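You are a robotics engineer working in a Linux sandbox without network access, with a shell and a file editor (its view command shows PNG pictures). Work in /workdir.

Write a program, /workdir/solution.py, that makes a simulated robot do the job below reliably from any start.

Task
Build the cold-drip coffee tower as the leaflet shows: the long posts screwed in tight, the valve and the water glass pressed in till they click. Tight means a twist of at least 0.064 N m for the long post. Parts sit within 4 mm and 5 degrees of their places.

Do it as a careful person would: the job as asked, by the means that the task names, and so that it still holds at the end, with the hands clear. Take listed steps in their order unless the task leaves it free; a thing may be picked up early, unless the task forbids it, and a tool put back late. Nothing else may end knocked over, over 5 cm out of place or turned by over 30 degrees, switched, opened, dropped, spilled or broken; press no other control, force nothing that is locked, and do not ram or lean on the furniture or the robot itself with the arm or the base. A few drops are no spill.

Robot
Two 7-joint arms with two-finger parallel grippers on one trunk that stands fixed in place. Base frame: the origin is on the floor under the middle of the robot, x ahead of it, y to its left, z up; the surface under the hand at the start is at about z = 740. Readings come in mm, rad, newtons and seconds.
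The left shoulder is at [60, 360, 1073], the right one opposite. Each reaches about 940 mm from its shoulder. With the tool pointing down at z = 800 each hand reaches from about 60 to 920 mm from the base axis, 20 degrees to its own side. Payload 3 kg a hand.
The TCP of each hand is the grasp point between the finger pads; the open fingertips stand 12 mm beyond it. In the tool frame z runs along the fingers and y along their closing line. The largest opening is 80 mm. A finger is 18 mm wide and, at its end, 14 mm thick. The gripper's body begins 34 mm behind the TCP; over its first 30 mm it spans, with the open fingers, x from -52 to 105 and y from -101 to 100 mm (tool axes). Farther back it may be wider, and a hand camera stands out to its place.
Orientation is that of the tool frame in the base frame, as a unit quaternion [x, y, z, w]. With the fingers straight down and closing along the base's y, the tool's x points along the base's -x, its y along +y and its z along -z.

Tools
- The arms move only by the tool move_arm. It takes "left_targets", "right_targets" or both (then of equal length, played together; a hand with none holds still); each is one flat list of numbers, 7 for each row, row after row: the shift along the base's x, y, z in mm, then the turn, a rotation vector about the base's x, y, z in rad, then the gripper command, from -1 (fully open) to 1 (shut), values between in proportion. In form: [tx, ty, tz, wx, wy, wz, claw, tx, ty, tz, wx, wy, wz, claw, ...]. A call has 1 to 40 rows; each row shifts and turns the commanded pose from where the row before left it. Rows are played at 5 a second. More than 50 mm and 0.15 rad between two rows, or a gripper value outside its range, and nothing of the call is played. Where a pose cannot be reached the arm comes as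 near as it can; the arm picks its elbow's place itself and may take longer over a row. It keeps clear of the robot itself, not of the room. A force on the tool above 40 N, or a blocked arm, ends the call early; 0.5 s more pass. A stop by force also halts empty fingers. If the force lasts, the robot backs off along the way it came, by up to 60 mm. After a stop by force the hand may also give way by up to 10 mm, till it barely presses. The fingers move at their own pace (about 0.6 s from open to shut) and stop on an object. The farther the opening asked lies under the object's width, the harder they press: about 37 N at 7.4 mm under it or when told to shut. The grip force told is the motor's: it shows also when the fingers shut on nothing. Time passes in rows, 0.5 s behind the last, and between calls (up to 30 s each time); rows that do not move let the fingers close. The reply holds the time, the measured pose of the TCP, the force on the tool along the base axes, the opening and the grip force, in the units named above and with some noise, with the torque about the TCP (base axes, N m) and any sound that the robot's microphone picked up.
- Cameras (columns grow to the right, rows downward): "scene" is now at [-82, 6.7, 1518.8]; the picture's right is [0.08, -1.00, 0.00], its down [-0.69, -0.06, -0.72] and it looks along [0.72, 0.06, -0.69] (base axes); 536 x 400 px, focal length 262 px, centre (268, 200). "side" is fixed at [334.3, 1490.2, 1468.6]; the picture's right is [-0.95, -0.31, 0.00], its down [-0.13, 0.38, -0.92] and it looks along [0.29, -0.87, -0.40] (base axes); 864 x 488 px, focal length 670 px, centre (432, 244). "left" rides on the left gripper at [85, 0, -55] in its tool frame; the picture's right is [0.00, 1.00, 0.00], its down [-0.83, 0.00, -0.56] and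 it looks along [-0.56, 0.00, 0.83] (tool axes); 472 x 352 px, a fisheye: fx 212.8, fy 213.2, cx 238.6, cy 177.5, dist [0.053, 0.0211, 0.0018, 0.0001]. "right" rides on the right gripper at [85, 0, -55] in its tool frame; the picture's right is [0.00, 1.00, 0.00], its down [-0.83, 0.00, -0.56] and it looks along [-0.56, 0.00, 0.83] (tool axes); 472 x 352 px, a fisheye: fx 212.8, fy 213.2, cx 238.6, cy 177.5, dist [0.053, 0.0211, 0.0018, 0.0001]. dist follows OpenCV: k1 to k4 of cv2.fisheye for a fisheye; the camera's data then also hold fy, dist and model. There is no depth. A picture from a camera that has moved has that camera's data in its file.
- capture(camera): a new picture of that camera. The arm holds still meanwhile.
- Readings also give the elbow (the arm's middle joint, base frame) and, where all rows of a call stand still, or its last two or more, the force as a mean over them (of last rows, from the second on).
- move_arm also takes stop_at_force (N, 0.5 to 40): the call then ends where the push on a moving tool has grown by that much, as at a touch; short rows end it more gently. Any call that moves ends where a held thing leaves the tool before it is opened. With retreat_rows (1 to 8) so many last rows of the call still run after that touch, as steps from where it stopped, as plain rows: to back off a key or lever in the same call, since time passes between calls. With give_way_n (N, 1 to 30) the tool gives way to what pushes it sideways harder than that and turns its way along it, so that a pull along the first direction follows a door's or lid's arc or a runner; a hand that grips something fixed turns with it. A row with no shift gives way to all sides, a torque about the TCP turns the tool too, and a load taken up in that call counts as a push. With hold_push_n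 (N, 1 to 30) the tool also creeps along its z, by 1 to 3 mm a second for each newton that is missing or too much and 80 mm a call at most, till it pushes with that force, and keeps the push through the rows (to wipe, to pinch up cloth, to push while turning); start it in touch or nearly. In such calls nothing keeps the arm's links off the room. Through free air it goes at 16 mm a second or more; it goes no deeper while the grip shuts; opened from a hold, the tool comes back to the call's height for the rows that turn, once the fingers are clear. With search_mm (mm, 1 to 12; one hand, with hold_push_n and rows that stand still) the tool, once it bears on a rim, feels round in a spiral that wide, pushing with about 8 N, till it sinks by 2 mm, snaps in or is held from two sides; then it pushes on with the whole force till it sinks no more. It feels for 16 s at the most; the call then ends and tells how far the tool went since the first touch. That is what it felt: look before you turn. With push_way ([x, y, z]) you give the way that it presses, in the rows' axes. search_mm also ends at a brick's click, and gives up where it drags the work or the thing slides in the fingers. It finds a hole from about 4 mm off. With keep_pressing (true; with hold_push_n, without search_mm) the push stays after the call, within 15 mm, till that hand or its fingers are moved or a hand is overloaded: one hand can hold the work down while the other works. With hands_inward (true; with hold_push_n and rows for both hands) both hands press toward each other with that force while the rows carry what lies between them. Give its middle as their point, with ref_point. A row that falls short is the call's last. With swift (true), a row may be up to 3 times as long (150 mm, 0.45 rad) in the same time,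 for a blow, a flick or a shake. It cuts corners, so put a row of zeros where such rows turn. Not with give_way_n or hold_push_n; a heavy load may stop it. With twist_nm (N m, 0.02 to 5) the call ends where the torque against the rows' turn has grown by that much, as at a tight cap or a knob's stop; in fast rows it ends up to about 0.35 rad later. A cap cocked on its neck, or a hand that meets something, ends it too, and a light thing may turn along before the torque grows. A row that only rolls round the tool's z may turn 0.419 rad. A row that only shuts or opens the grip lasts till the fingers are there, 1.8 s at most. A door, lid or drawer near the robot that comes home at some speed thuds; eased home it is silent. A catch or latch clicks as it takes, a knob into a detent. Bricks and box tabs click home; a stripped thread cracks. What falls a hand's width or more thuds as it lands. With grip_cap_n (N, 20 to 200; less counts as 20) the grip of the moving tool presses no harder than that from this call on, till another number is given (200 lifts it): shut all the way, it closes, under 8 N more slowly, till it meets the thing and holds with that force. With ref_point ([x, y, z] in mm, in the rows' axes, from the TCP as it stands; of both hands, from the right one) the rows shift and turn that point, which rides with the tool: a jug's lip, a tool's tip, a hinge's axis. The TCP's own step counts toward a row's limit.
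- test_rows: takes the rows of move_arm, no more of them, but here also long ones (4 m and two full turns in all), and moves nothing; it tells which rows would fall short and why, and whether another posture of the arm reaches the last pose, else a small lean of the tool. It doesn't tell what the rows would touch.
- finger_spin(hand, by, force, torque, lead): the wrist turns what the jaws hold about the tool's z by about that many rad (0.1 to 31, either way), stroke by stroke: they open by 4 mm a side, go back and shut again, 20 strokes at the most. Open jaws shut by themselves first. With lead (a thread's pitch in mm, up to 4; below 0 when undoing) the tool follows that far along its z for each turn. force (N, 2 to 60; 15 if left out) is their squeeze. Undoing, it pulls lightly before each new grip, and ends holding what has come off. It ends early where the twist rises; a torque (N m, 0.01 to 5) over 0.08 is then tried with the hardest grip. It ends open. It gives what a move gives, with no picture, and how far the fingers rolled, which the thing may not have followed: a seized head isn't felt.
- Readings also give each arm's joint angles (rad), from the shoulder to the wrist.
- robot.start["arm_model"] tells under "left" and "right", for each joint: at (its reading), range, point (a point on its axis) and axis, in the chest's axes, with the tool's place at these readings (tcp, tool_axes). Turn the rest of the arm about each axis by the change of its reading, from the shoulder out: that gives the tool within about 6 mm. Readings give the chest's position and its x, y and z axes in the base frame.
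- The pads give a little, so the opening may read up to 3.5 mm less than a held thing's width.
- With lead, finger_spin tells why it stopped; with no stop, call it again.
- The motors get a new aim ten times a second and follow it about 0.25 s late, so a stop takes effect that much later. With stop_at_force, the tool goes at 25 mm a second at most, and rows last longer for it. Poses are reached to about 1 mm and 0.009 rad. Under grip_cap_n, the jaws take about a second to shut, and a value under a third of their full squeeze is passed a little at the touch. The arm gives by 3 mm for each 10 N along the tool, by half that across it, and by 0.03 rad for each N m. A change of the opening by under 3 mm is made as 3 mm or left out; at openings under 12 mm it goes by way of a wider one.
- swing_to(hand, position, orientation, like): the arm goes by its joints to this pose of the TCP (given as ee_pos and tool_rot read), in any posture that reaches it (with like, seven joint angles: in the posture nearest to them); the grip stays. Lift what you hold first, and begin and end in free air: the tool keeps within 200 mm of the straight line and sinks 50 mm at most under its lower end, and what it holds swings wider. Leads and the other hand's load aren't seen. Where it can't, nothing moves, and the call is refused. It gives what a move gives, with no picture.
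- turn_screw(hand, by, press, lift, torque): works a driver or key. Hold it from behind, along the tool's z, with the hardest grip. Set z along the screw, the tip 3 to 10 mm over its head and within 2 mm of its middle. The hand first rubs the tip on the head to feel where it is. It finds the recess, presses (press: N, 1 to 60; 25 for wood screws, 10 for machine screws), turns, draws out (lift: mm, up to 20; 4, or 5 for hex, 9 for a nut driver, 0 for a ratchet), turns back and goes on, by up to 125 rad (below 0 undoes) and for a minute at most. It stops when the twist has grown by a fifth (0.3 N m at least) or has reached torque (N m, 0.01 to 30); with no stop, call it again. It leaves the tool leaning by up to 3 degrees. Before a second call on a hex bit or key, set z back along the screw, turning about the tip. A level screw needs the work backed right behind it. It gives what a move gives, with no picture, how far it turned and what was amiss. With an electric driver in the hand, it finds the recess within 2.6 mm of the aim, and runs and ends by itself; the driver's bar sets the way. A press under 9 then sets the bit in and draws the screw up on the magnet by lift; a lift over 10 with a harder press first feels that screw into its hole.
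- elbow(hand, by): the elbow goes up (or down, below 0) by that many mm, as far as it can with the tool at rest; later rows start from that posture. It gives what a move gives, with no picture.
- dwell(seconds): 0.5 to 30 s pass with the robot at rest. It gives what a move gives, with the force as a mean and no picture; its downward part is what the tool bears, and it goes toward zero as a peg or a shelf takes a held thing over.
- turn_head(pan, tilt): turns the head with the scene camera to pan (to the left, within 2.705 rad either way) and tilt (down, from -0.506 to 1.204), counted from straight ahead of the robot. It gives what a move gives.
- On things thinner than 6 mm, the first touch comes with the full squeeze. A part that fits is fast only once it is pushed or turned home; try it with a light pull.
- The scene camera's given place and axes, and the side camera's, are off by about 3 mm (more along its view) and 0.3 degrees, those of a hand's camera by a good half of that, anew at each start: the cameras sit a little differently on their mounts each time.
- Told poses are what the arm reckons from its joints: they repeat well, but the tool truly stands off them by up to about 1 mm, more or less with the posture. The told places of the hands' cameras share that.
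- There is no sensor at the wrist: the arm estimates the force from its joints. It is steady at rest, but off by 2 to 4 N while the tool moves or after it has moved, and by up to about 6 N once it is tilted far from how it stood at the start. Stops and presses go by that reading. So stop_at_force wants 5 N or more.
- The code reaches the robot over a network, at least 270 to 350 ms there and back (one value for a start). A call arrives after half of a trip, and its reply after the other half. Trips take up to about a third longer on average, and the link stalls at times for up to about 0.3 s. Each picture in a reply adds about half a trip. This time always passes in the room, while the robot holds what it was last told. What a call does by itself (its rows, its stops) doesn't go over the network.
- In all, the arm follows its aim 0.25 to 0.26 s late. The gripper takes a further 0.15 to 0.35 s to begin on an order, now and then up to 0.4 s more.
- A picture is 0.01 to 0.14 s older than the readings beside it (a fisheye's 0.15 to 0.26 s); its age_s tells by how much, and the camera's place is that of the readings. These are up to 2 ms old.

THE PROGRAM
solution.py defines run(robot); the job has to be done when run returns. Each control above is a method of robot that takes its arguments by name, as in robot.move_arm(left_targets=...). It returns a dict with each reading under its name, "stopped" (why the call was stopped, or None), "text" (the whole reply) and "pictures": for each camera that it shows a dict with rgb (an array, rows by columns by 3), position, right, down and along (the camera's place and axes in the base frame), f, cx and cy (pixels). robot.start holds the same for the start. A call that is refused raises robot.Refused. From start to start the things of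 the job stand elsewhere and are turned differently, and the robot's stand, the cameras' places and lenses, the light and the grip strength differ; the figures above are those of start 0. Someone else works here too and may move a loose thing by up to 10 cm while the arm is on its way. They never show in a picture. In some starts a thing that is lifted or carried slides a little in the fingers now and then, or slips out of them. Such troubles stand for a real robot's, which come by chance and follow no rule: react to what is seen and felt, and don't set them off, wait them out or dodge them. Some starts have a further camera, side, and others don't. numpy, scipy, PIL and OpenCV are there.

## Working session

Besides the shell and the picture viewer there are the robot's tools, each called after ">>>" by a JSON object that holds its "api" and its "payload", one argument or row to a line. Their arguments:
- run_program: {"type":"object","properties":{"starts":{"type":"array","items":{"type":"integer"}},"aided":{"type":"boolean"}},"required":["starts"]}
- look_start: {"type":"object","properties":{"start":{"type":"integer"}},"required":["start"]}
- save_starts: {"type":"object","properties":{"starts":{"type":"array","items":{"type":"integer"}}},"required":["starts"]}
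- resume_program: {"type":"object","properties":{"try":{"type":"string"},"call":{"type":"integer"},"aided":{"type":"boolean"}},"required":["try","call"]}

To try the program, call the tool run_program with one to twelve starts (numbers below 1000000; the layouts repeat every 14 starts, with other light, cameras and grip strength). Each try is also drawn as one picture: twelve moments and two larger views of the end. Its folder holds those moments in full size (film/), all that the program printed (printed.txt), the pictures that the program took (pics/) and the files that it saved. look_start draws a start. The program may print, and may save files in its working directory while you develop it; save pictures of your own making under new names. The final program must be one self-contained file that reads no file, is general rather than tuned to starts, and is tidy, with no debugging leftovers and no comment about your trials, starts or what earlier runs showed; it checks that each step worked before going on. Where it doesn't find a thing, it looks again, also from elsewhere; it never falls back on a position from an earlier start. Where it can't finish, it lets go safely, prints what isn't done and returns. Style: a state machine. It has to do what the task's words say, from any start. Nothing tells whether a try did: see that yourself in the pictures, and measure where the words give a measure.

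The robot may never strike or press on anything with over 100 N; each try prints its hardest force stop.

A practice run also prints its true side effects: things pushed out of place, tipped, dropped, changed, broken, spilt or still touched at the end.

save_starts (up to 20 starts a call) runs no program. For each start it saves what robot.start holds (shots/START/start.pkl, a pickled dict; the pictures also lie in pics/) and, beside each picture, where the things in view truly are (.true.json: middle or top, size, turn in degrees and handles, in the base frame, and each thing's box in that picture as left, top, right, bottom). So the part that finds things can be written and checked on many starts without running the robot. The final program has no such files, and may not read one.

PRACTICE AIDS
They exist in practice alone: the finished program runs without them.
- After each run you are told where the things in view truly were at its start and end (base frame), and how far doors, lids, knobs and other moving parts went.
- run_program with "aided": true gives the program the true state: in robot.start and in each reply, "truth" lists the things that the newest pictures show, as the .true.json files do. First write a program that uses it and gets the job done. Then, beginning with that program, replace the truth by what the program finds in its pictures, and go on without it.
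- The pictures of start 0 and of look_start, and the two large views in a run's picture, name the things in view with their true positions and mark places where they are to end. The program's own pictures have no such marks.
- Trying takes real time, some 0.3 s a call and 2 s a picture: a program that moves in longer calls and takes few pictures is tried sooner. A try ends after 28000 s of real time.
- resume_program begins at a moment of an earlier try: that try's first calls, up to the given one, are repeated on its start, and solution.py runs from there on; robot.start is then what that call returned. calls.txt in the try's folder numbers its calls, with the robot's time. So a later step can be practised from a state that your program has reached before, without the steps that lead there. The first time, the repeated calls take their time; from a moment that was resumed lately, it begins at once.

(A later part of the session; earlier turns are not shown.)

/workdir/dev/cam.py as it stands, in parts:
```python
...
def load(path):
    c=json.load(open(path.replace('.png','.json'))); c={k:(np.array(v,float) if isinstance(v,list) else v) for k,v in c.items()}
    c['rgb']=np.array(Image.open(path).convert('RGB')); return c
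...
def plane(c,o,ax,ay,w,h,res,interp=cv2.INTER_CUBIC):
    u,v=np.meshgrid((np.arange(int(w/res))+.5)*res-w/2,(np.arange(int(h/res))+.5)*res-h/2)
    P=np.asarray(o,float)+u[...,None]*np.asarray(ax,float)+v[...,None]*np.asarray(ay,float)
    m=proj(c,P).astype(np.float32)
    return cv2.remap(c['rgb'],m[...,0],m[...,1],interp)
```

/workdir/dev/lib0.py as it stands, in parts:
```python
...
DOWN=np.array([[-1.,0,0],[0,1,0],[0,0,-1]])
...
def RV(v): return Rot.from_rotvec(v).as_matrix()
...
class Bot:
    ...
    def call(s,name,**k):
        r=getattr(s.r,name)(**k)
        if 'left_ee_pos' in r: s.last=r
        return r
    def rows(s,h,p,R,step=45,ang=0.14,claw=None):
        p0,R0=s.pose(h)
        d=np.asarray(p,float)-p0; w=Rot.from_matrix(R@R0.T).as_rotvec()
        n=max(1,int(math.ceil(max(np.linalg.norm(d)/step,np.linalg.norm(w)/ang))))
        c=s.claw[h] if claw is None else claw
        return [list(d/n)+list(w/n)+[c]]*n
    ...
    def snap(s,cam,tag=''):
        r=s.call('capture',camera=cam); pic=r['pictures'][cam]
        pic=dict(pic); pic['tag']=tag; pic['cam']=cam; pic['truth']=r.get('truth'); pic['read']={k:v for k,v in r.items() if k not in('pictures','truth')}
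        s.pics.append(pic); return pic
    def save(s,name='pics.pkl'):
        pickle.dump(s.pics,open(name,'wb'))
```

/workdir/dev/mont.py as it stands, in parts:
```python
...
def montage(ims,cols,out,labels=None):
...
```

>>> {"api": "run_program", "payload": {
  "starts": [0],
  "aided": true
}}

```text
start 0: the program ran to its end; ended at 150 s after 30 calls; force stops 0; side effects: none; picture: runs/004_start0/film.png
truly, at the start (base frame, mm): tower base middle [706.0, 111.0, 749.0], turned -90.0 degrees; cup shelf middle [816.0, 497.0, 773.0], turned -85.0 degrees; top shelf middle [785.0, -235.0, 774.0], turned -90.0 degrees; short post middle [776.0, 354.0, 795.0], turned -85.0 degrees; short post middle [831.0, 359.0, 795.0], turned -85.0 degrees; short post middle [886.0, 364.0, 795.0], turned -85.0 degrees; coffee flask middle [640.0, -36.0, 782.0], turned 27.0 degrees; grounds cup middle [640.0, -183.0, 785.0], turned -90.0 degrees; drip screen middle [609.0, -334.0, 764.0], turned 106.0 degrees; walnut lid middle [652.0, 259.0, 754.0], turned 118.0 degrees; long post middle [692.0, 542.0, 819.0], turned -85.0 degrees; long post middle [697.0, 483.0, 819.0], turned -85.0 degrees; long post middle [702.0, 423.0, 819.0], turned -85.0 degrees; drip valve middle [710.0, -11.0, 752.0], turned 164.0 degrees; water glass middle [783.0, -8.0, 771.0], turned 104.0 degrees; glassware board middle [730.0, -188.0, 769.0], turned -90.0 degrees
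truly, at the end (base frame, mm): tower base middle [707.0, 117.0, 749.0], turned -86.0 degrees; cup shelf middle [816.0, 497.0, 773.0], turned -85.0 degrees; top shelf middle [785.0, -235.0, 774.0], turned -90.0 degrees; short post middle [776.0, 354.0, 795.0], turned -85.0 degrees; short post middle [831.0, 359.0, 795.0], turned -85.0 degrees; short post middle [886.0, 364.0, 795.0], turned -85.0 degrees; coffee flask middle [640.0, -36.0, 782.0], turned 27.0 degrees; grounds cup middle [640.0, -183.0, 785.0], turned -90.0 degrees; drip screen middle [609.0, -334.0, 764.0], turned 106.0 degrees; walnut lid middle [652.0, 259.0, 754.0], turned 118.0 degrees; long post middle [692.0, 543.0, 819.0], turned -85.0 degrees; long post middle [697.0, 483.0, 819.0], turned -85.0 degrees; long post middle [673.0, 168.0, 815.0], turned -67.0 degrees; drip valve middle [710.0, -11.0, 752.0], turned 164.0 degrees; water glass middle [783.0, -8.0, 771.0], turned 104.0 degrees; post board middle [780.0, 445.0, 754.0], turned -85.0 degrees
ingers rolled: 6.283 ; strokes: 3
{'stopped': None, 'time': 51.7, 'head pan, tilt': [0.082, 0.764], 'fingers rolled': 6.283, 'strokes': 3}
    tower base [708.0, 117.0, 749.0] -87.0 0
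    long post [692.0, 543.0, 819.0] -85.0 0
    long post [697.0, 483.0, 819.0] -85.0 0
    long post [674.0, 168.0, 819.0] -80.0 0
## spin | stopped: None | time: 82.6 ; left_ee_pos: [672.6, 167.8, 860.5] ; left_tool_rot: [1.0, 0.002, -0.004, 0.0] ; left_contact_force: [-0.8, 0.9, 0.0] ; left_mean force: [-0.69, 1.05, -0.12] ; left_moment: [0.07, -0.12, 0.13] ; left_finger_gap: 24.8 ; left_grip_force: 0.1 ; left_joint angles: [-0.312, 0.695, 0.682, 1.822, -0.569, 0.841, -2.487] ; fingers rolled: 6.283 ; strokes: 3
{'stopped': None, 'time': 82.6, 'head pan, tilt': [0.082, 0.764], 'fingers rolled': 6.283, 'strokes': 3}
    tower base [708.0, 116.0, 749.0] -86.0 0
    long post [692.0, 543.0, 819.0] -85.0 0
    long post [697.0, 483.0, 819.0] -85.0 0
    long post [674.0, 168.0, 818.0] -79.0 0
## spin | stopped: None | time: 111.5 ; left_ee_pos: [671.7, 167.5, 860.2] ; left_tool_rot: [1.0, 0.002, -0.004, -0.004] ; left_contact_force: [-0.2, -1.0, 0.1] ; left_mean force: [-0.31, -0.56, 0.13] ; left_moment: [0.22, -0.11, 0.15] ; left_finger_gap: 24.8 ; left_grip_force: 0.2 ; left_joint angles: [-0.276, 0.675, 0.642, 1.826, -0.541, 0.833, -2.499] ; fingers rolled: 6.283 ; strokes: 3
{'stopped': None, 'time': 111.5, 'head pan, tilt': [0.082, 0.764], 'fingers rolled': 6.283, 'strokes': 3}
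    tower base [707.0, 117.0, 749.0] -86.0 0
    long post [692.0, 543.0, 819.0] -85.0 0
    long post [697.0, 483.0, 819.0] -85.0 0
    long post [673.0, 168.0, 816.0] -79.0 0
## spin | stopped: the twist at the wrist rose to the torque asked for | time: 149.0 ; left_ee_pos: [672.0, 167.7, 860.0] ; left_tool_rot: [0.81, 0.587, -0.001, -0.008] ; left_contact_force: [-2.1, -0.6, -1.0] ; left_mean force: [-2.26, -0.64, -1.07] ; left_moment: [0.18, -0.24, 0.15] ; left_finger_gap: 24.8 ; left_grip_force: 0.0 ; left_joint angles: [-0.061, 0.6, 0.398, 1.838, -0.33, 0.782, -1.374] ; fingers rolled: 5.515 ; strokes: 4 ; stopped: the twist at the wrist rose to the torque asked for
{'stopped': 'the twist at the wrist rose to the torque asked for', 'time': 149.0, 'head pan, tilt': [0.082, 0.764], 'fingers rolled': 5.515, 'strokes': 4}
    tower base [707.0, 117.0, 749.0] -86.0 0
    long post [692.0, 543.0, 819.0] -85.0 0
    long post [697.0, 483.0, 819.0] -85.0 0
    long post [673.0, 168.0, 815.0] -67.0 0
```

```bash
cd /workdir; cat $(ls -d runs/*/ | tail -1)printed.txt
```

```text
off left [702 423 930] [-0.4 -1.1  1.8] 0.003
## close | stopped: None | time: 12.0 ; left_ee_pos: [702.8, 423.9, 861.0] ; left_tool_rot: [0.0, 1.0, 0.0, 0.001] ; left_contact_force: [-0.4, -0.4, 1.7] ; left_mean force: [-0.15, -0.15, 1.86] ; left_moment: [0.17, -0.11, 0.17] ; left_finger_gap: 15.0 ; left_grip_force: 37.5 ; left_joint angles: [-0.503, 0.616, 0.44, 1.829, -0.36, 0.773, 0.124] ; left joints allow a turn about the tool's z of: [4.189, -2.618]
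## lift | stopped: None | time: 14.4 ; left_ee_pos: [702.4, 423.1, 940.2] ; left_tool_rot: [0.001, 1.0, 0.0, -0.003] ; left_contact_force: [-0.3, 1.1, -1.6] ; left_moment: [0.04, -0.13, 0.18] ; left_finger_gap: 15.0 ; left_grip_force: 36.5 ; left_joint angles: [-0.529, 0.483, 0.482, 1.808, -0.276, 0.922, 0.075] ; left joints allow a turn about the tool's z of: [4.014, -2.094]
    long post [692.0, 543.0, 819.0] -85.0 0
    long post [697.0, 483.0, 819.0] -85.0 0
    long post [674.0, 165.0, 898.0] -84.0 0
    long post [692.0, 543.0, 819.0] -85.0 0
    long post [697.0, 483.0, 819.0] -85.0 0
    long post [674.0, 164.0, 834.0] -85.0 1
## touch | stopped: stopped in row 7 (left hand): the force on the tool changed by as much as was asked; the commanded pose now lies on the row's line, as far along as the tool got | time: 22.5 ; left_ee_pos: [674.8, 164.1, 867.8] ; left_tool_rot: [0.003, 1.0, -0.002, -0.002] ; left_contact_force: [-0.5, 0.1, 1.0] ; left_moment: [0.18, 0.0, 0.33] ; left_finger_gap: 15.0 ; left_grip_force: 37.6 ; left_joint angles: [-0.166, 0.625, 0.518, 1.826, -0.408, 0.805, 0.555] ; left joints allow a turn about the tool's z of: [4.538, -2.269] ; stopped in row 7 (left hand): the force on the tool changed by as much as was asked; the commanded pose now lies on the row's line, as far along as the tool got
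    tower base [706.0, 111.0, 749.0] -90.0 0
    long post [692.0, 543.0, 819.0] -85.0 0
    long post [697.0, 483.0, 819.0] -85.0 0
    long post [674.0, 164.0, 826.0] -85.0 1
## search | stopped: stopped in row 3 (left hand): it sank and bears again, or is held from two sides; the commanded pose is now the measured one | time: 30.3 ; left_ee_pos: [674.7, 167.3, 861.8] ; left_tool_rot: [0.003, 1.0, -0.001, 0.0] ; left_contact_force: [-0.9, 1.9, 0.3] ; left_mean force: [-0.84, -0.01, 6.68] ; left_moment: [0.08, -0.1, 0.15] ; left_finger_gap: 14.7 ; left_grip_force: 37.6 ; left_joint angles: [-0.161, 0.627, 0.504, 1.834, -0.41, 0.784, 0.553] ; left joints allow a turn about the tool's z of: [4.538, -2.269] ; the left tool went since the first touch: [-0.6, 3.4, -6.0] ; stopped in row 3 (left hand): it sank and bears again, or is held from two sides; the commanded pose is now the measured one
    tower base [708.0, 116.0, 749.0] -86.0 0
    long post [692.0, 543.0, 819.0] -85.0 0
    long post [697.0, 483.0, 819.0] -85.0 0
    long post [674.0, 168.0, 820.0] -82.0 0
## spin | stopped: None | time: 51.7 ; left_ee_pos: [673.8, 168.0, 860.9] ; left_tool_rot: [1.0, -0.001, -0.003, 0.003] ; left_contact_force: [-1.2, -1.1, 0.8] ; left_mean force: [-1.23, -0.95, 0.81] ; left_moment: [0.36, -0.3, 0.19] ; left_finger_gap: 24.8 ; left_grip_force: 0.0 ; left_joint angles: [-0.405, 0.75, 0.792, 1.813, -0.674, 0.876, -2.433] ; fingers rolled: 6.283 ; strokes: 3
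{'stopped': None, 'time': 51.7, 'head pan, tilt': [0.082, 0.764], 'fingers rolled': 6.283, 'strokes': 3}
    tower base [708.0, 117.0, 749.0] -87.0 0
    long post [692.0, 543.0, 819.0] -85.0 0
    long post [697.0, 483.0, 819.0] -85.0 0
    long post [674.0, 168.0, 819.0] -80.0 0
## spin | stopped: None | time: 82.6 ; left_ee_pos: [672.6, 167.8, 860.5] ; left_tool_rot: [1.0, 0.002, -0.004, 0.0] ; left_contact_force: [-0.8, 0.9, 0.0] ; left_mean force: [-0.69, 1.05, -0.12] ; left_moment: [0.07, -0.12, 0.13] ; left_finger_gap: 24.8 ; left_grip_force: 0.1 ; left_joint angles: [-0.312, 0.695, 0.682, 1.822, -0.569, 0.841, -2.487] ; fingers rolled: 6.283 ; strokes: 3
{'stopped': None, 'time': 82.6, 'head pan, tilt': [0.082, 0.764], 'fingers rolled': 6.283, 'strokes': 3}
    tower base [708.0, 116.0, 749.0] -86.0 0
    long post [692.0, 543.0, 819.0] -85.0 0
    long post [697.0, 483.0, 819.0] -85.0 0
    long post [674.0, 168.0, 818.0] -79.0 0
## spin | stopped: None | time: 111.5 ; left_ee_pos: [671.7, 167.5, 860.2] ; left_tool_rot: [1.0, 0.002, -0.004, -0.004] ; left_contact_force: [-0.2, -1.0, 0.1] ; left_mean force: [-0.31, -0.56, 0.13] ; left_moment: [0.22, -0.11, 0.15] ; left_finger_gap: 24.8 ; left_grip_force: 0.2 ; left_joint angles: [-0.276, 0.675, 0.642, 1.826, -0.541, 0.833, -2.499] ; fingers rolled: 6.283 ; strokes: 3
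{'stopped': None, 'time': 111.5, 'head pan, tilt': [0.082, 0.764], 'fingers rolled': 6.283, 'strokes': 3}
    tower base [707.0, 117.0, 749.0] -86.0 0
    long post [692.0, 543.0, 819.0] -85.0 0
    long post [697.0, 483.0, 819.0] -85.0 0
    long post [673.0, 168.0, 816.0] -79.0 0
## spin | stopped: the twist at the wrist rose to the torque asked for | time: 149.0 ; left_ee_pos: [672.0, 167.7, 860.0] ; left_tool_rot: [0.81, 0.587, -0.001, -0.008] ; left_contact_force: [-2.1, -0.6, -1.0] ; left_mean force: [-2.26, -0.64, -1.07] ; left_moment: [0.18, -0.24, 0.15] ; left_finger_gap: 24.8 ; left_grip_force: 0.0 ; left_joint angles: [-0.061, 0.6, 0.398, 1.838, -0.33, 0.782, -1.374] ; fingers rolled: 5.515 ; strokes: 4 ; stopped: the twist at the wrist rose to the torque asked for
{'stopped': 'the twist at the wrist rose to the torque asked for', 'time': 149.0, 'head pan, tilt': [0.082, 0.764], 'fingers rolled': 5.515, 'strokes': 4}
    tower base [707.0, 117.0, 749.0] -86.0 0
    long post [692.0, 543.0, 819.0] -85.0 0
    long post [697.0, 483.0, 819.0] -85.0 0
    long post [673.0, 168.0, 815.0] -67.0 0
```

```bash
cd /workdir; ls -l --time-style=full-iso runs/004_start0/pics/*.png | awk '{print $7,$9}'; cat runs/004_start0/calls.txt | tr '\n' ';'; python3 - <<'EOF'
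import sys; sys.path.insert(0,'dev')
from cam import *; from mont import *
P=pickle.load(open('runs/004_start0/pics.pkl','rb'))
L=[p for p in P if p['cam']=='left']
montage([cv2.resize(p['rgb'][::-1,::-1],None,fx=1.2,fy=1.2) for p in L],3,'v/a.png',[p['tag'] for p in L])
S=[p for p in P if p['cam']=='side']
ims=[]
for p in S[:4]+S[-1:]:
    t=np.array([675,165,830.]); d=t-p['position']; d/=np.linalg.norm(d)
    ax=p['right']-d*(p['right']@d); ax/=np.linalg.norm(ax); ay=np.cross(d,ax)
    ims.append(plane(p,t,ax,ay,120,260,.35))
montage(ims,5,'v/b.png')
EOF
```

```text
00:00:00.000000000 runs/004_start0/pics/000_left.png
00:00:00.000000000 runs/004_start0/pics/000_right.png
00:00:00.000000000 runs/004_start0/pics/000_scene.png
00:00:00.000000000 runs/004_start0/pics/000_side.png
00:00:00.000000000 runs/004_start0/pics/005_left.png
00:00:00.000000000 runs/004_start0/pics/007_left.png
00:00:00.000000000 runs/004_start0/pics/010_left.png
00:00:00.000000000 runs/004_start0/pics/012_left.png
00:00:00.000000000 runs/004_start0/pics/015_left.png
00:00:00.000000000 runs/004_start0/pics/016_side.png
00:00:00.000000000 runs/004_start0/pics/018_left.png
00:00:00.000000000 runs/004_start0/pics/019_side.png
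00:00:00.000000000 runs/004_start0/pics/022_left.png
00:00:00.000000000 runs/004_start0/pics/023_side.png
00:00:00.000000000 runs/004_start0/pics/026_side.png
00:00:00.000000000 runs/004_start0/pics/029_side.png
00:00:00.000000000 runs/004_start0/pics/032_side.png
00:00:00.000000000 runs/004_start0/pics/035_side.png
00:00:00.000000000 runs/004_start0/pics/038_side.png
00:00:00.000000000 runs/004_start0/pics/039_left.png
1 1.7 s move_arm;2 5.2 s move_arm;3 7.4 s move_arm;4 7.7 s capture;5 10.2 s move_arm;6 10.4 s capture;7 12.0 s move_arm;8 12.3 s capture;9 14.4 s move_arm;10 14.7 s capture;11 16.8 s move_arm;12 17.1 s capture;13 17.6 s capture;14 19.5 s move_arm;15 19.8 s capture;16 20.2 s capture;17 22.5 s move_arm;18 22.8 s capture;19 23.2 s capture;20 30.3 s move_arm;21 30.6 s capture;22 51.7 s finger_spin;23 52.0 s capture;24 82.6 s finger_spin;25 82.9 s capture;26 111.5 s finger_spin;27 111.8 s capture;28 149.0 s finger_spin;29 149.3 s capture;30 149.8 s capture;
```

View /workdir/v/a.png

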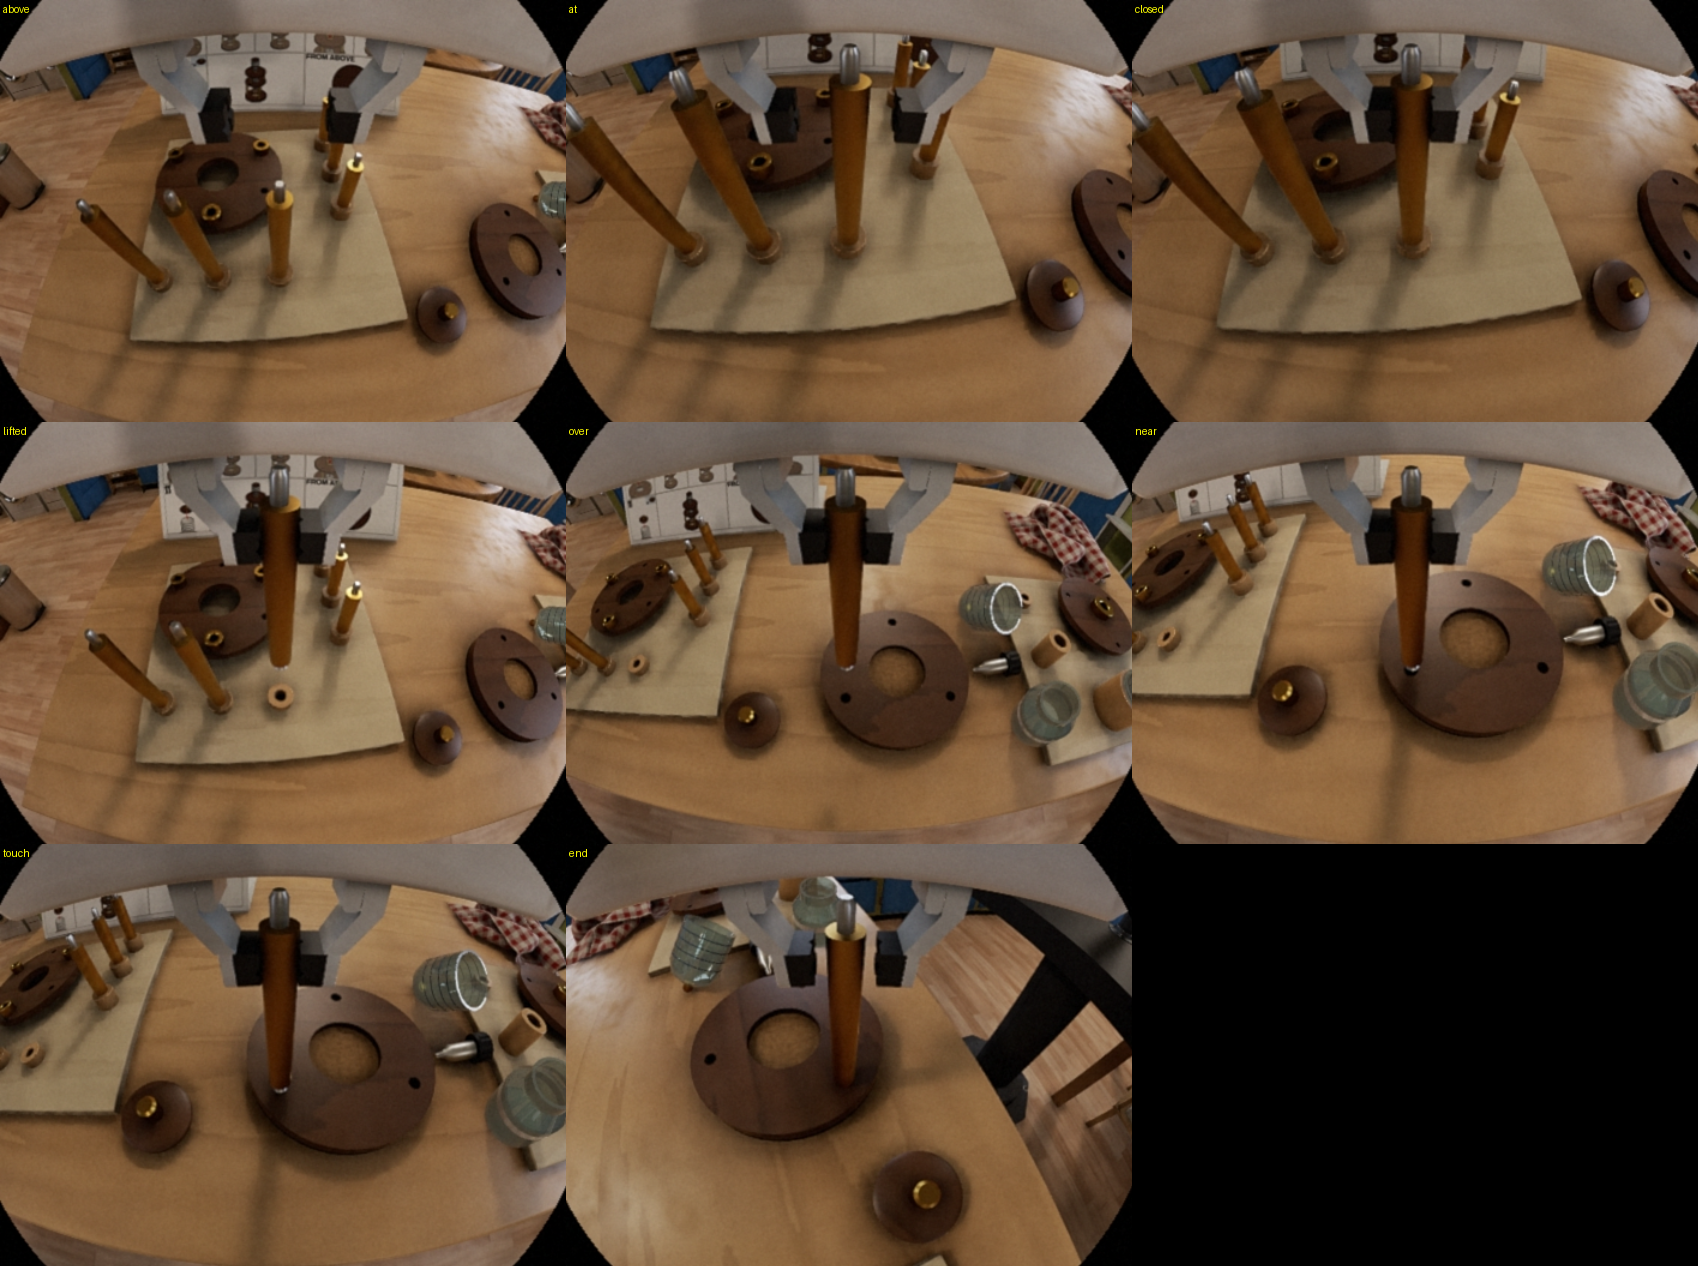

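View /workdir/v/b.png

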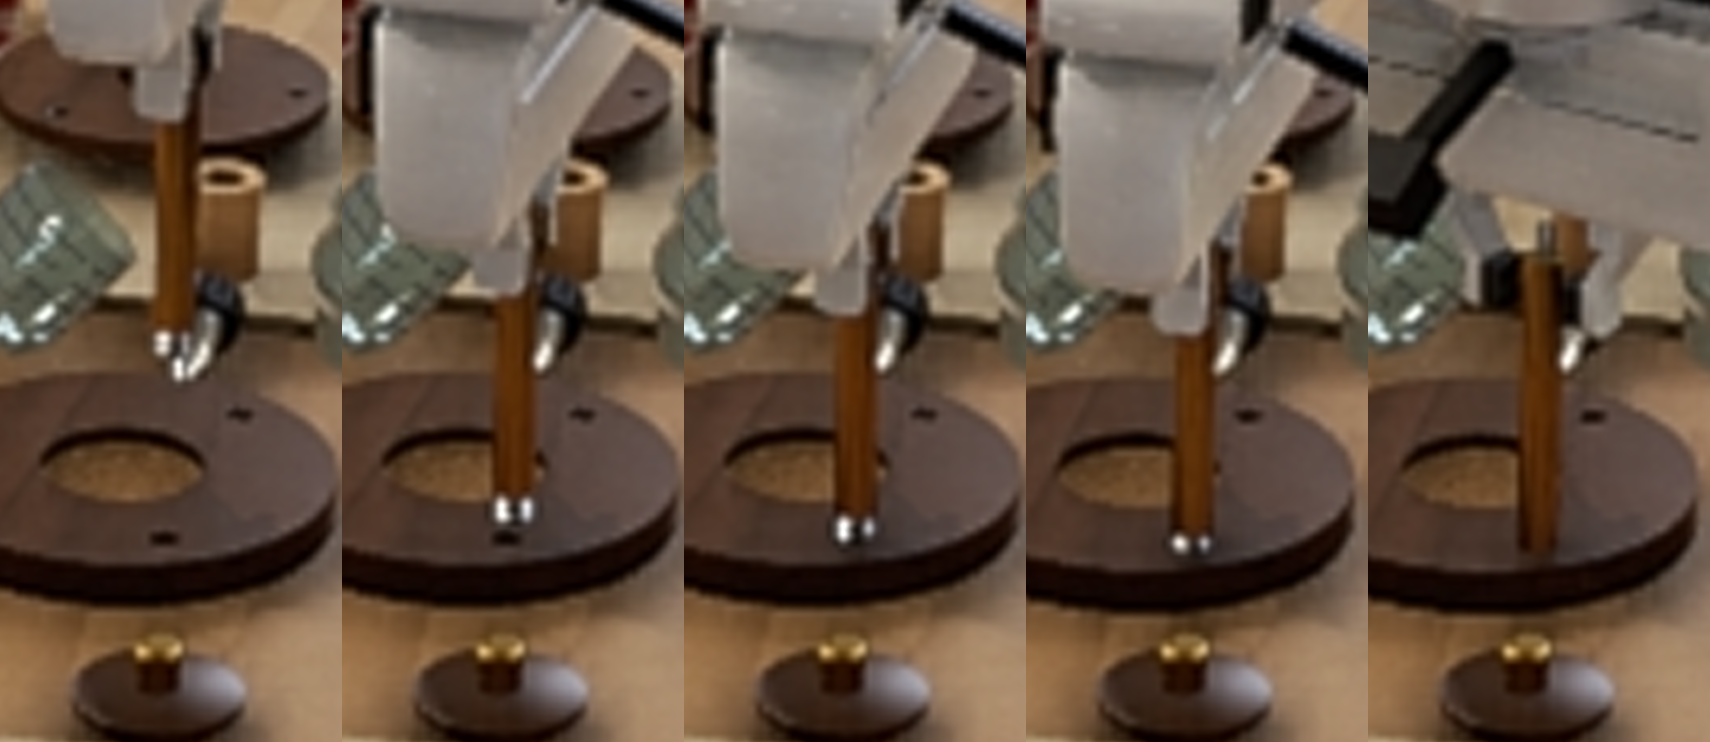

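>>> {"api": "save_starts", "payload": {
  "starts": [14,28,42,15,29,16,30,1000,2001,30002,45003,777777]
}}

```text
shots/14: start.pkl, pics/000_scene.true.json, pics/000_right.true.json, pics/000_left.true.json, pics/000_side.true.json
shots/28: start.pkl, pics/000_scene.true.json, pics/000_right.true.json, pics/000_left.true.json, pics/000_side.true.json
shots/42: start.pkl, pics/000_scene.true.json, pics/000_right.true.json, pics/000_left.true.json, pics/000_side.true.json
shots/15: start.pkl, pics/000_scene.true.json, pics/000_right.true.json, pics/000_left.true.json, pics/000_side.true.json
shots/29: start.pkl, pics/000_scene.true.json, pics/000_right.true.json, pics/000_left.true.json, pics/000_side.true.json
shots/16: start.pkl, pics/000_scene.true.json, pics/000_right.true.json, pics/000_left.true.json, pics/000_side.true.json
shots/30: start.pkl, pics/000_scene.true.json, pics/000_right.true.json, pics/000_left.true.json, pics/000_side.true.json
shots/1000: start.pkl, pics/000_scene.true.json, pics/000_right.true.json, pics/000_left.true.json, pics/000_side.true.json
shots/2001: start.pkl, pics/000_scene.true.json, pics/000_right.true.json, pics/000_left.true.json, pics/000_side.true.json
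shots/30002: start.pkl, pics/000_scene.true.json, pics/000_right.true.json, pics/000_left.true.json, pics/000_side.true.json
shots/45003: start.pkl, pics/000_scene.true.json, pics/000_right.true.json, pics/000_left.true.json, pics/000_side.true.json
shots/777777: start.pkl, pics/000_scene.true.json, pics/000_right.true.json, pics/000_left.true.json, pics/000_side.true.json
```

```bash
cd /workdir; cat > dev/truth.py <<'EOF'
import json
def truth(s):
    T={}
    for c in ['side','scene','right','left']:
        try: d=json.load(open(f'/workdir/shots/{s}/pics/000_{c}.true.json'))
        except: continue
        for t in d['things']: T[(t['name'],tuple(t['centre']))]=t
    return list(T.values())
EOF
python3 - <<'EOF'
import sys,pickle; sys.path.insert(0,'dev')
from truth import *
for s in [0,14,28,42,1,15,29,2,16,30,1000,2001,30002,45003,777777]:
    st=pickle.load(open(f'shots/{s}/start.pkl','rb'))
    T={t['name']:t for t in truth(s)}
    print(s,s%14,st['left_ee_pos'],st['right_ee_pos'],list(st['pictures']),[ (T[n]['centre'],T[n]['tilt']) for n in ('tower base','water glass','drip valve') if n in T])
    print('     ',[(k,p['rgb'].shape,p['f'],p['cx'],p['cy'],p.get('dist')) for k,p in st['pictures'].items() if k in('left','right','scene')])
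EOF
```

```text
0 0 [275.5, 719.7, 983.1] [628.7, -105.1, 1062.0] ['scene', 'right', 'left', 'side'] [([706.0, 111.0, 749.0], 0), ([783.0, -8.0, 771.0], 43), ([710.0, -11.0, 752.0], 75)]
      [('scene', (400, 536, 3), 261.9, 268.0, 200.0, None), ('right', (352, 472, 3), 212.8, 238.6, 177.5, array([0.053 , 0.0211, 0.0018, 0.0001])), ('left', (352, 472, 3), 212.8, 238.6, 177.5, array([0.053 , 0.0211, 0.0018, 0.0001]))]
14 0 [490.7, 344.9, 1056.8] [619.1, -33.7, 1040.5] ['scene', 'right', 'left', 'side'] [([706.0, 111.0, 749.0], 0), ([783.0, -8.0, 771.0], 43), ([710.0, -11.0, 752.0], 75)]
      [('scene', (400, 536, 3), 235.7, 268.0, 200.0, None), ('right', (352, 472, 3), 212.8, 238.6, 177.5, array([0.053 , 0.0211, 0.0018, 0.0001])), ('left', (352, 472, 3), 212.8, 238.6, 177.5, array([0.053 , 0.0211, 0.0018, 0.0001]))]
28 0 [463.2, 392.9, 1073.9] [525.7, -23.2, 983.7] ['scene', 'right', 'left', 'side'] [([706.0, 111.0, 749.0], 0), ([783.0, -8.0, 771.0], 43), ([710.0, -11.0, 752.0], 75)]
      [('scene', (400, 536, 3), 259.9, 268.0, 200.0, None), ('right', (352, 472, 3), 212.8, 238.6, 177.5, array([0.053 , 0.0211, 0.0018, 0.0001])), ('left', (352, 472, 3), 212.8, 238.6, 177.5, array([0.053 , 0.0211, 0.0018, 0.0001]))]
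42 0 [366.3, 362.1, 1045.0] [544.4, -15.0, 1067.8] ['scene', 'right', 'left', 'side'] [([706.0, 111.0, 749.0], 0), ([783.0, -8.0, 771.0], 43), ([710.0, -11.0, 752.0], 75)]
      [('scene', (400, 536, 3), 249.8, 268.0, 200.0, None), ('right', (352, 472, 3), 212.8, 238.6, 177.5, array([0.053 , 0.0211, 0.0018, 0.0001])), ('left', (352, 472, 3), 212.8, 238.6, 177.5, array([0.053 , 0.0211, 0.0018, 0.0001]))]
1 1 [501.0, 426.7, 993.5] [520.7, -62.0, 987.9] ['scene', 'right', 'left', 'side'] [([734.0, 75.0, 749.0], 0), ([923.0, -144.0, 769.0], 90), ([774.0, -62.0, 752.0], 75)]
      [('scene', (400, 536, 3), 267.8, 268.0, 200.0, None), ('right', (352, 472, 3), 212.8, 238.6, 177.5, array([0.053 , 0.0211, 0.0018, 0.0001])), ('left', (352, 472, 3), 212.8, 238.6, 177.5, array([0.053 , 0.0211, 0.0018, 0.0001]))]
15 1 [301.8, 703.5, 1004.8] [622.9, -165.6, 1081.5] ['scene', 'right', 'left', 'side'] [([734.0, 75.0, 749.0], 0), ([923.0, -144.0, 769.0], 90), ([774.0, -62.0, 752.0], 75)]
      [('scene', (400, 536, 3), 209.9, 268.0, 200.0, None), ('right', (352, 472, 3), 212.8, 238.6, 177.5, array([0.053 , 0.0211, 0.0018, 0.0001])), ('left', (352, 472, 3), 212.8, 238.6, 177.5, array([0.053 , 0.0211, 0.0018, 0.0001]))]
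29 1 [301.5, 703.0, 986.5] [610.0, -103.0, 1069.5] ['scene', 'right', 'left', 'side'] [([734.0, 75.0, 749.0], 0), ([923.0, -144.0, 769.0], 90), ([774.0, -62.0, 752.0], 75)]
      [('scene', (400, 536, 3), 212.4, 268.0, 200.0, None), ('right', (352, 472, 3), 212.8, 238.6, 177.5, array([0.053 , 0.0211, 0.0018, 0.0001])), ('left', (352, 472, 3), 212.8, 238.6, 177.5, array([0.053 , 0.0211, 0.0018, 0.0001]))]
2 2 [458.4, 309.9, 1069.6] [544.1, -173.9, 1058.9] ['scene', 'right', 'left', 'side'] [([777.0, 51.0, 749.0], 0), ([792.0, -117.0, 771.0], 43), ([899.0, -224.0, 762.0], 75)]
      [('scene', (400, 536, 3), 242.5, 268.0, 200.0, None), ('right', (352, 472, 3), 212.8, 238.6, 177.5, array([0.053 , 0.0211, 0.0018, 0.0001])), ('left', (352, 472, 3), 212.8, 238.6, 177.5, array([0.053 , 0.0211, 0.0018, 0.0001]))]
16 2 [319.5, 689.6, 996.8] [523.7, -185.0, 1002.6] ['scene', 'right', 'left', 'side'] [([777.0, 51.0, 749.0], 0), ([792.0, -117.0, 771.0], 43), ([899.0, -224.0, 762.0], 75)]
      [('scene', (400, 536, 3), 210.7, 268.0, 200.0, None), ('right', (352, 472, 3), 212.8, 238.6, 177.5, array([0.053 , 0.0211, 0.0018, 0.0001])), ('left', (352, 472, 3), 212.8, 238.6, 177.5, array([0.053 , 0.0211, 0.0018, 0.0001]))]
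30 2 [492.7, 263.9, 1090.8] [564.5, -96.3, 1012.9] ['scene', 'right', 'left', 'side'] [([777.0, 51.0, 749.0], 0), ([792.0, -117.0, 771.0], 43), ([899.0, -224.0, 762.0], 75)]
      [('scene', (400, 536, 3), 221.8, 268.0, 200.0, None), ('right', (352, 472, 3), 212.8, 238.6, 177.5, array([0.053 , 0.0211, 0.0018, 0.0001])), ('left', (352, 472, 3), 212.8, 238.6, 177.5, array([0.053 , 0.0211, 0.0018, 0.0001]))]
1000 6 [288.0, 712.8, 1021.4] [570.1, -36.1, 1024.5] ['scene', 'right', 'left', 'side'] [([739.0, 76.0, 749.0], 0), ([780.0, -134.0, 779.0], 90), ([623.0, -81.0, 754.0], 87)]
      [('scene', (400, 536, 3), 268.4, 268.0, 200.0, None), ('right', (352, 472, 3), 212.8, 238.6, 177.5, array([0.053 , 0.0211, 0.0018, 0.0001])), ('left', (352, 472, 3), 212.8, 238.6, 177.5, array([0.053 , 0.0211, 0.0018, 0.0001]))]
2001 13 [293.1, 709.0, 1000.7] [664.4, -123.2, 1013.9] ['scene', 'right', 'left', 'side'] [([778.0, 92.0, 749.0], 0), ([852.0, -9.0, 769.0], 90), ([698.0, -71.0, 751.0], 76)]
      [('scene', (400, 536, 3), 225.4, 268.0, 200.0, None), ('right', (352, 472, 3), 212.8, 238.6, 177.5, array([0.053 , 0.0211, 0.0018, 0.0001])), ('left', (352, 472, 3), 212.8, 238.6, 177.5, array([0.053 , 0.0211, 0.0018, 0.0001]))]
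30002 0 [275.5, 720.5, 1021.1] [620.0, -132.9, 1028.3] ['scene', 'right', 'left', 'side'] [([706.0, 111.0, 749.0], 0), ([783.0, -8.0, 771.0], 43), ([710.0, -11.0, 752.0], 75)]
      [('scene', (400, 536, 3), 263.8, 268.0, 200.0, None), ('right', (352, 472, 3), 212.8, 238.6, 177.5, array([0.053 , 0.0211, 0.0018, 0.0001])), ('left', (352, 472, 3), 212.8, 238.6, 177.5, array([0.053 , 0.0211, 0.0018, 0.0001]))]
45003 7 [454.3, 373.0, 1022.2] [479.4, -71.8, 1042.5] ['scene', 'right', 'left', 'side'] [([728.0, 77.0, 749.0], 0), ([911.0, 77.0, 769.0], 90), ([594.0, 56.0, 752.0], 75)]
      [('scene', (400, 536, 3), 250.3, 268.0, 200.0, None), ('right', (352, 472, 3), 212.8, 238.6, 177.5, array([0.053 , 0.0211, 0.0018, 0.0001])), ('left', (352, 472, 3), 212.8, 238.6, 177.5, array([0.053 , 0.0211, 0.0018, 0.0001]))]
777777 7 [482.3, 383.0, 1075.8] [654.3, -169.9, 1078.9] ['scene', 'right', 'left', 'side'] [([728.0, 77.0, 749.0], 0), ([911.0, 77.0, 769.0], 90), ([594.0, 56.0, 752.0], 75)]
      [('scene', (400, 536, 3), 201.1, 268.0, 200.0, None), ('right', (352, 472, 3), 212.8, 238.6, 177.5, array([0.053 , 0.0211, 0.0018, 0.0001])), ('left', (352, 472, 3), 212.8, 238.6, 177.5, array([0.053 , 0.0211, 0.0018, 0.0001]))]
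```

```bash
cd /workdir; cat >> dev/lib0.py <<'EOF'
    def go2(s,pl,Rl,pr,Rr):
        a=s.rows('left',pl,Rl); b=s.rows('right',pr,Rr); n=max(len(a),len(b))
        f=lambda r:[float(x*len(r)/n) for x in r[0][:6]]+[r[0][6]]
        r=s.call('move_arm',left_targets=f(a)*n+[0]*6+[a[0][6]],right_targets=f(b)*n+[0]*6+[b[0][6]])
        if r['stopped']: print('stopped',r['stopped'])
EOF
cat > dev/e4.py <<'EOF'
def run(robot):
    b=Bot(robot)
    t0=time.time()
    R=RV([0,0.25,0])@DOWN
    b.go2([500,360,1020],DOWN,[500,-360,1020],DOWN)
    b.snap('scene','scene')
    for (xl,yl),(xr,yr) in [((660,170),(600,-440)),((690,330),(690,-260)),((600,500),(640,-70))]:
        b.go2([xl,yl,970],R,[xr,yr,970],R)
        b.snap('left','survey'); b.snap('right','survey')
    print('real',t0,time.time()-t0)
    b.save()
EOF
cat dev/lib0.py dev/e4.py > solution.py
```

```text
(no output)
```

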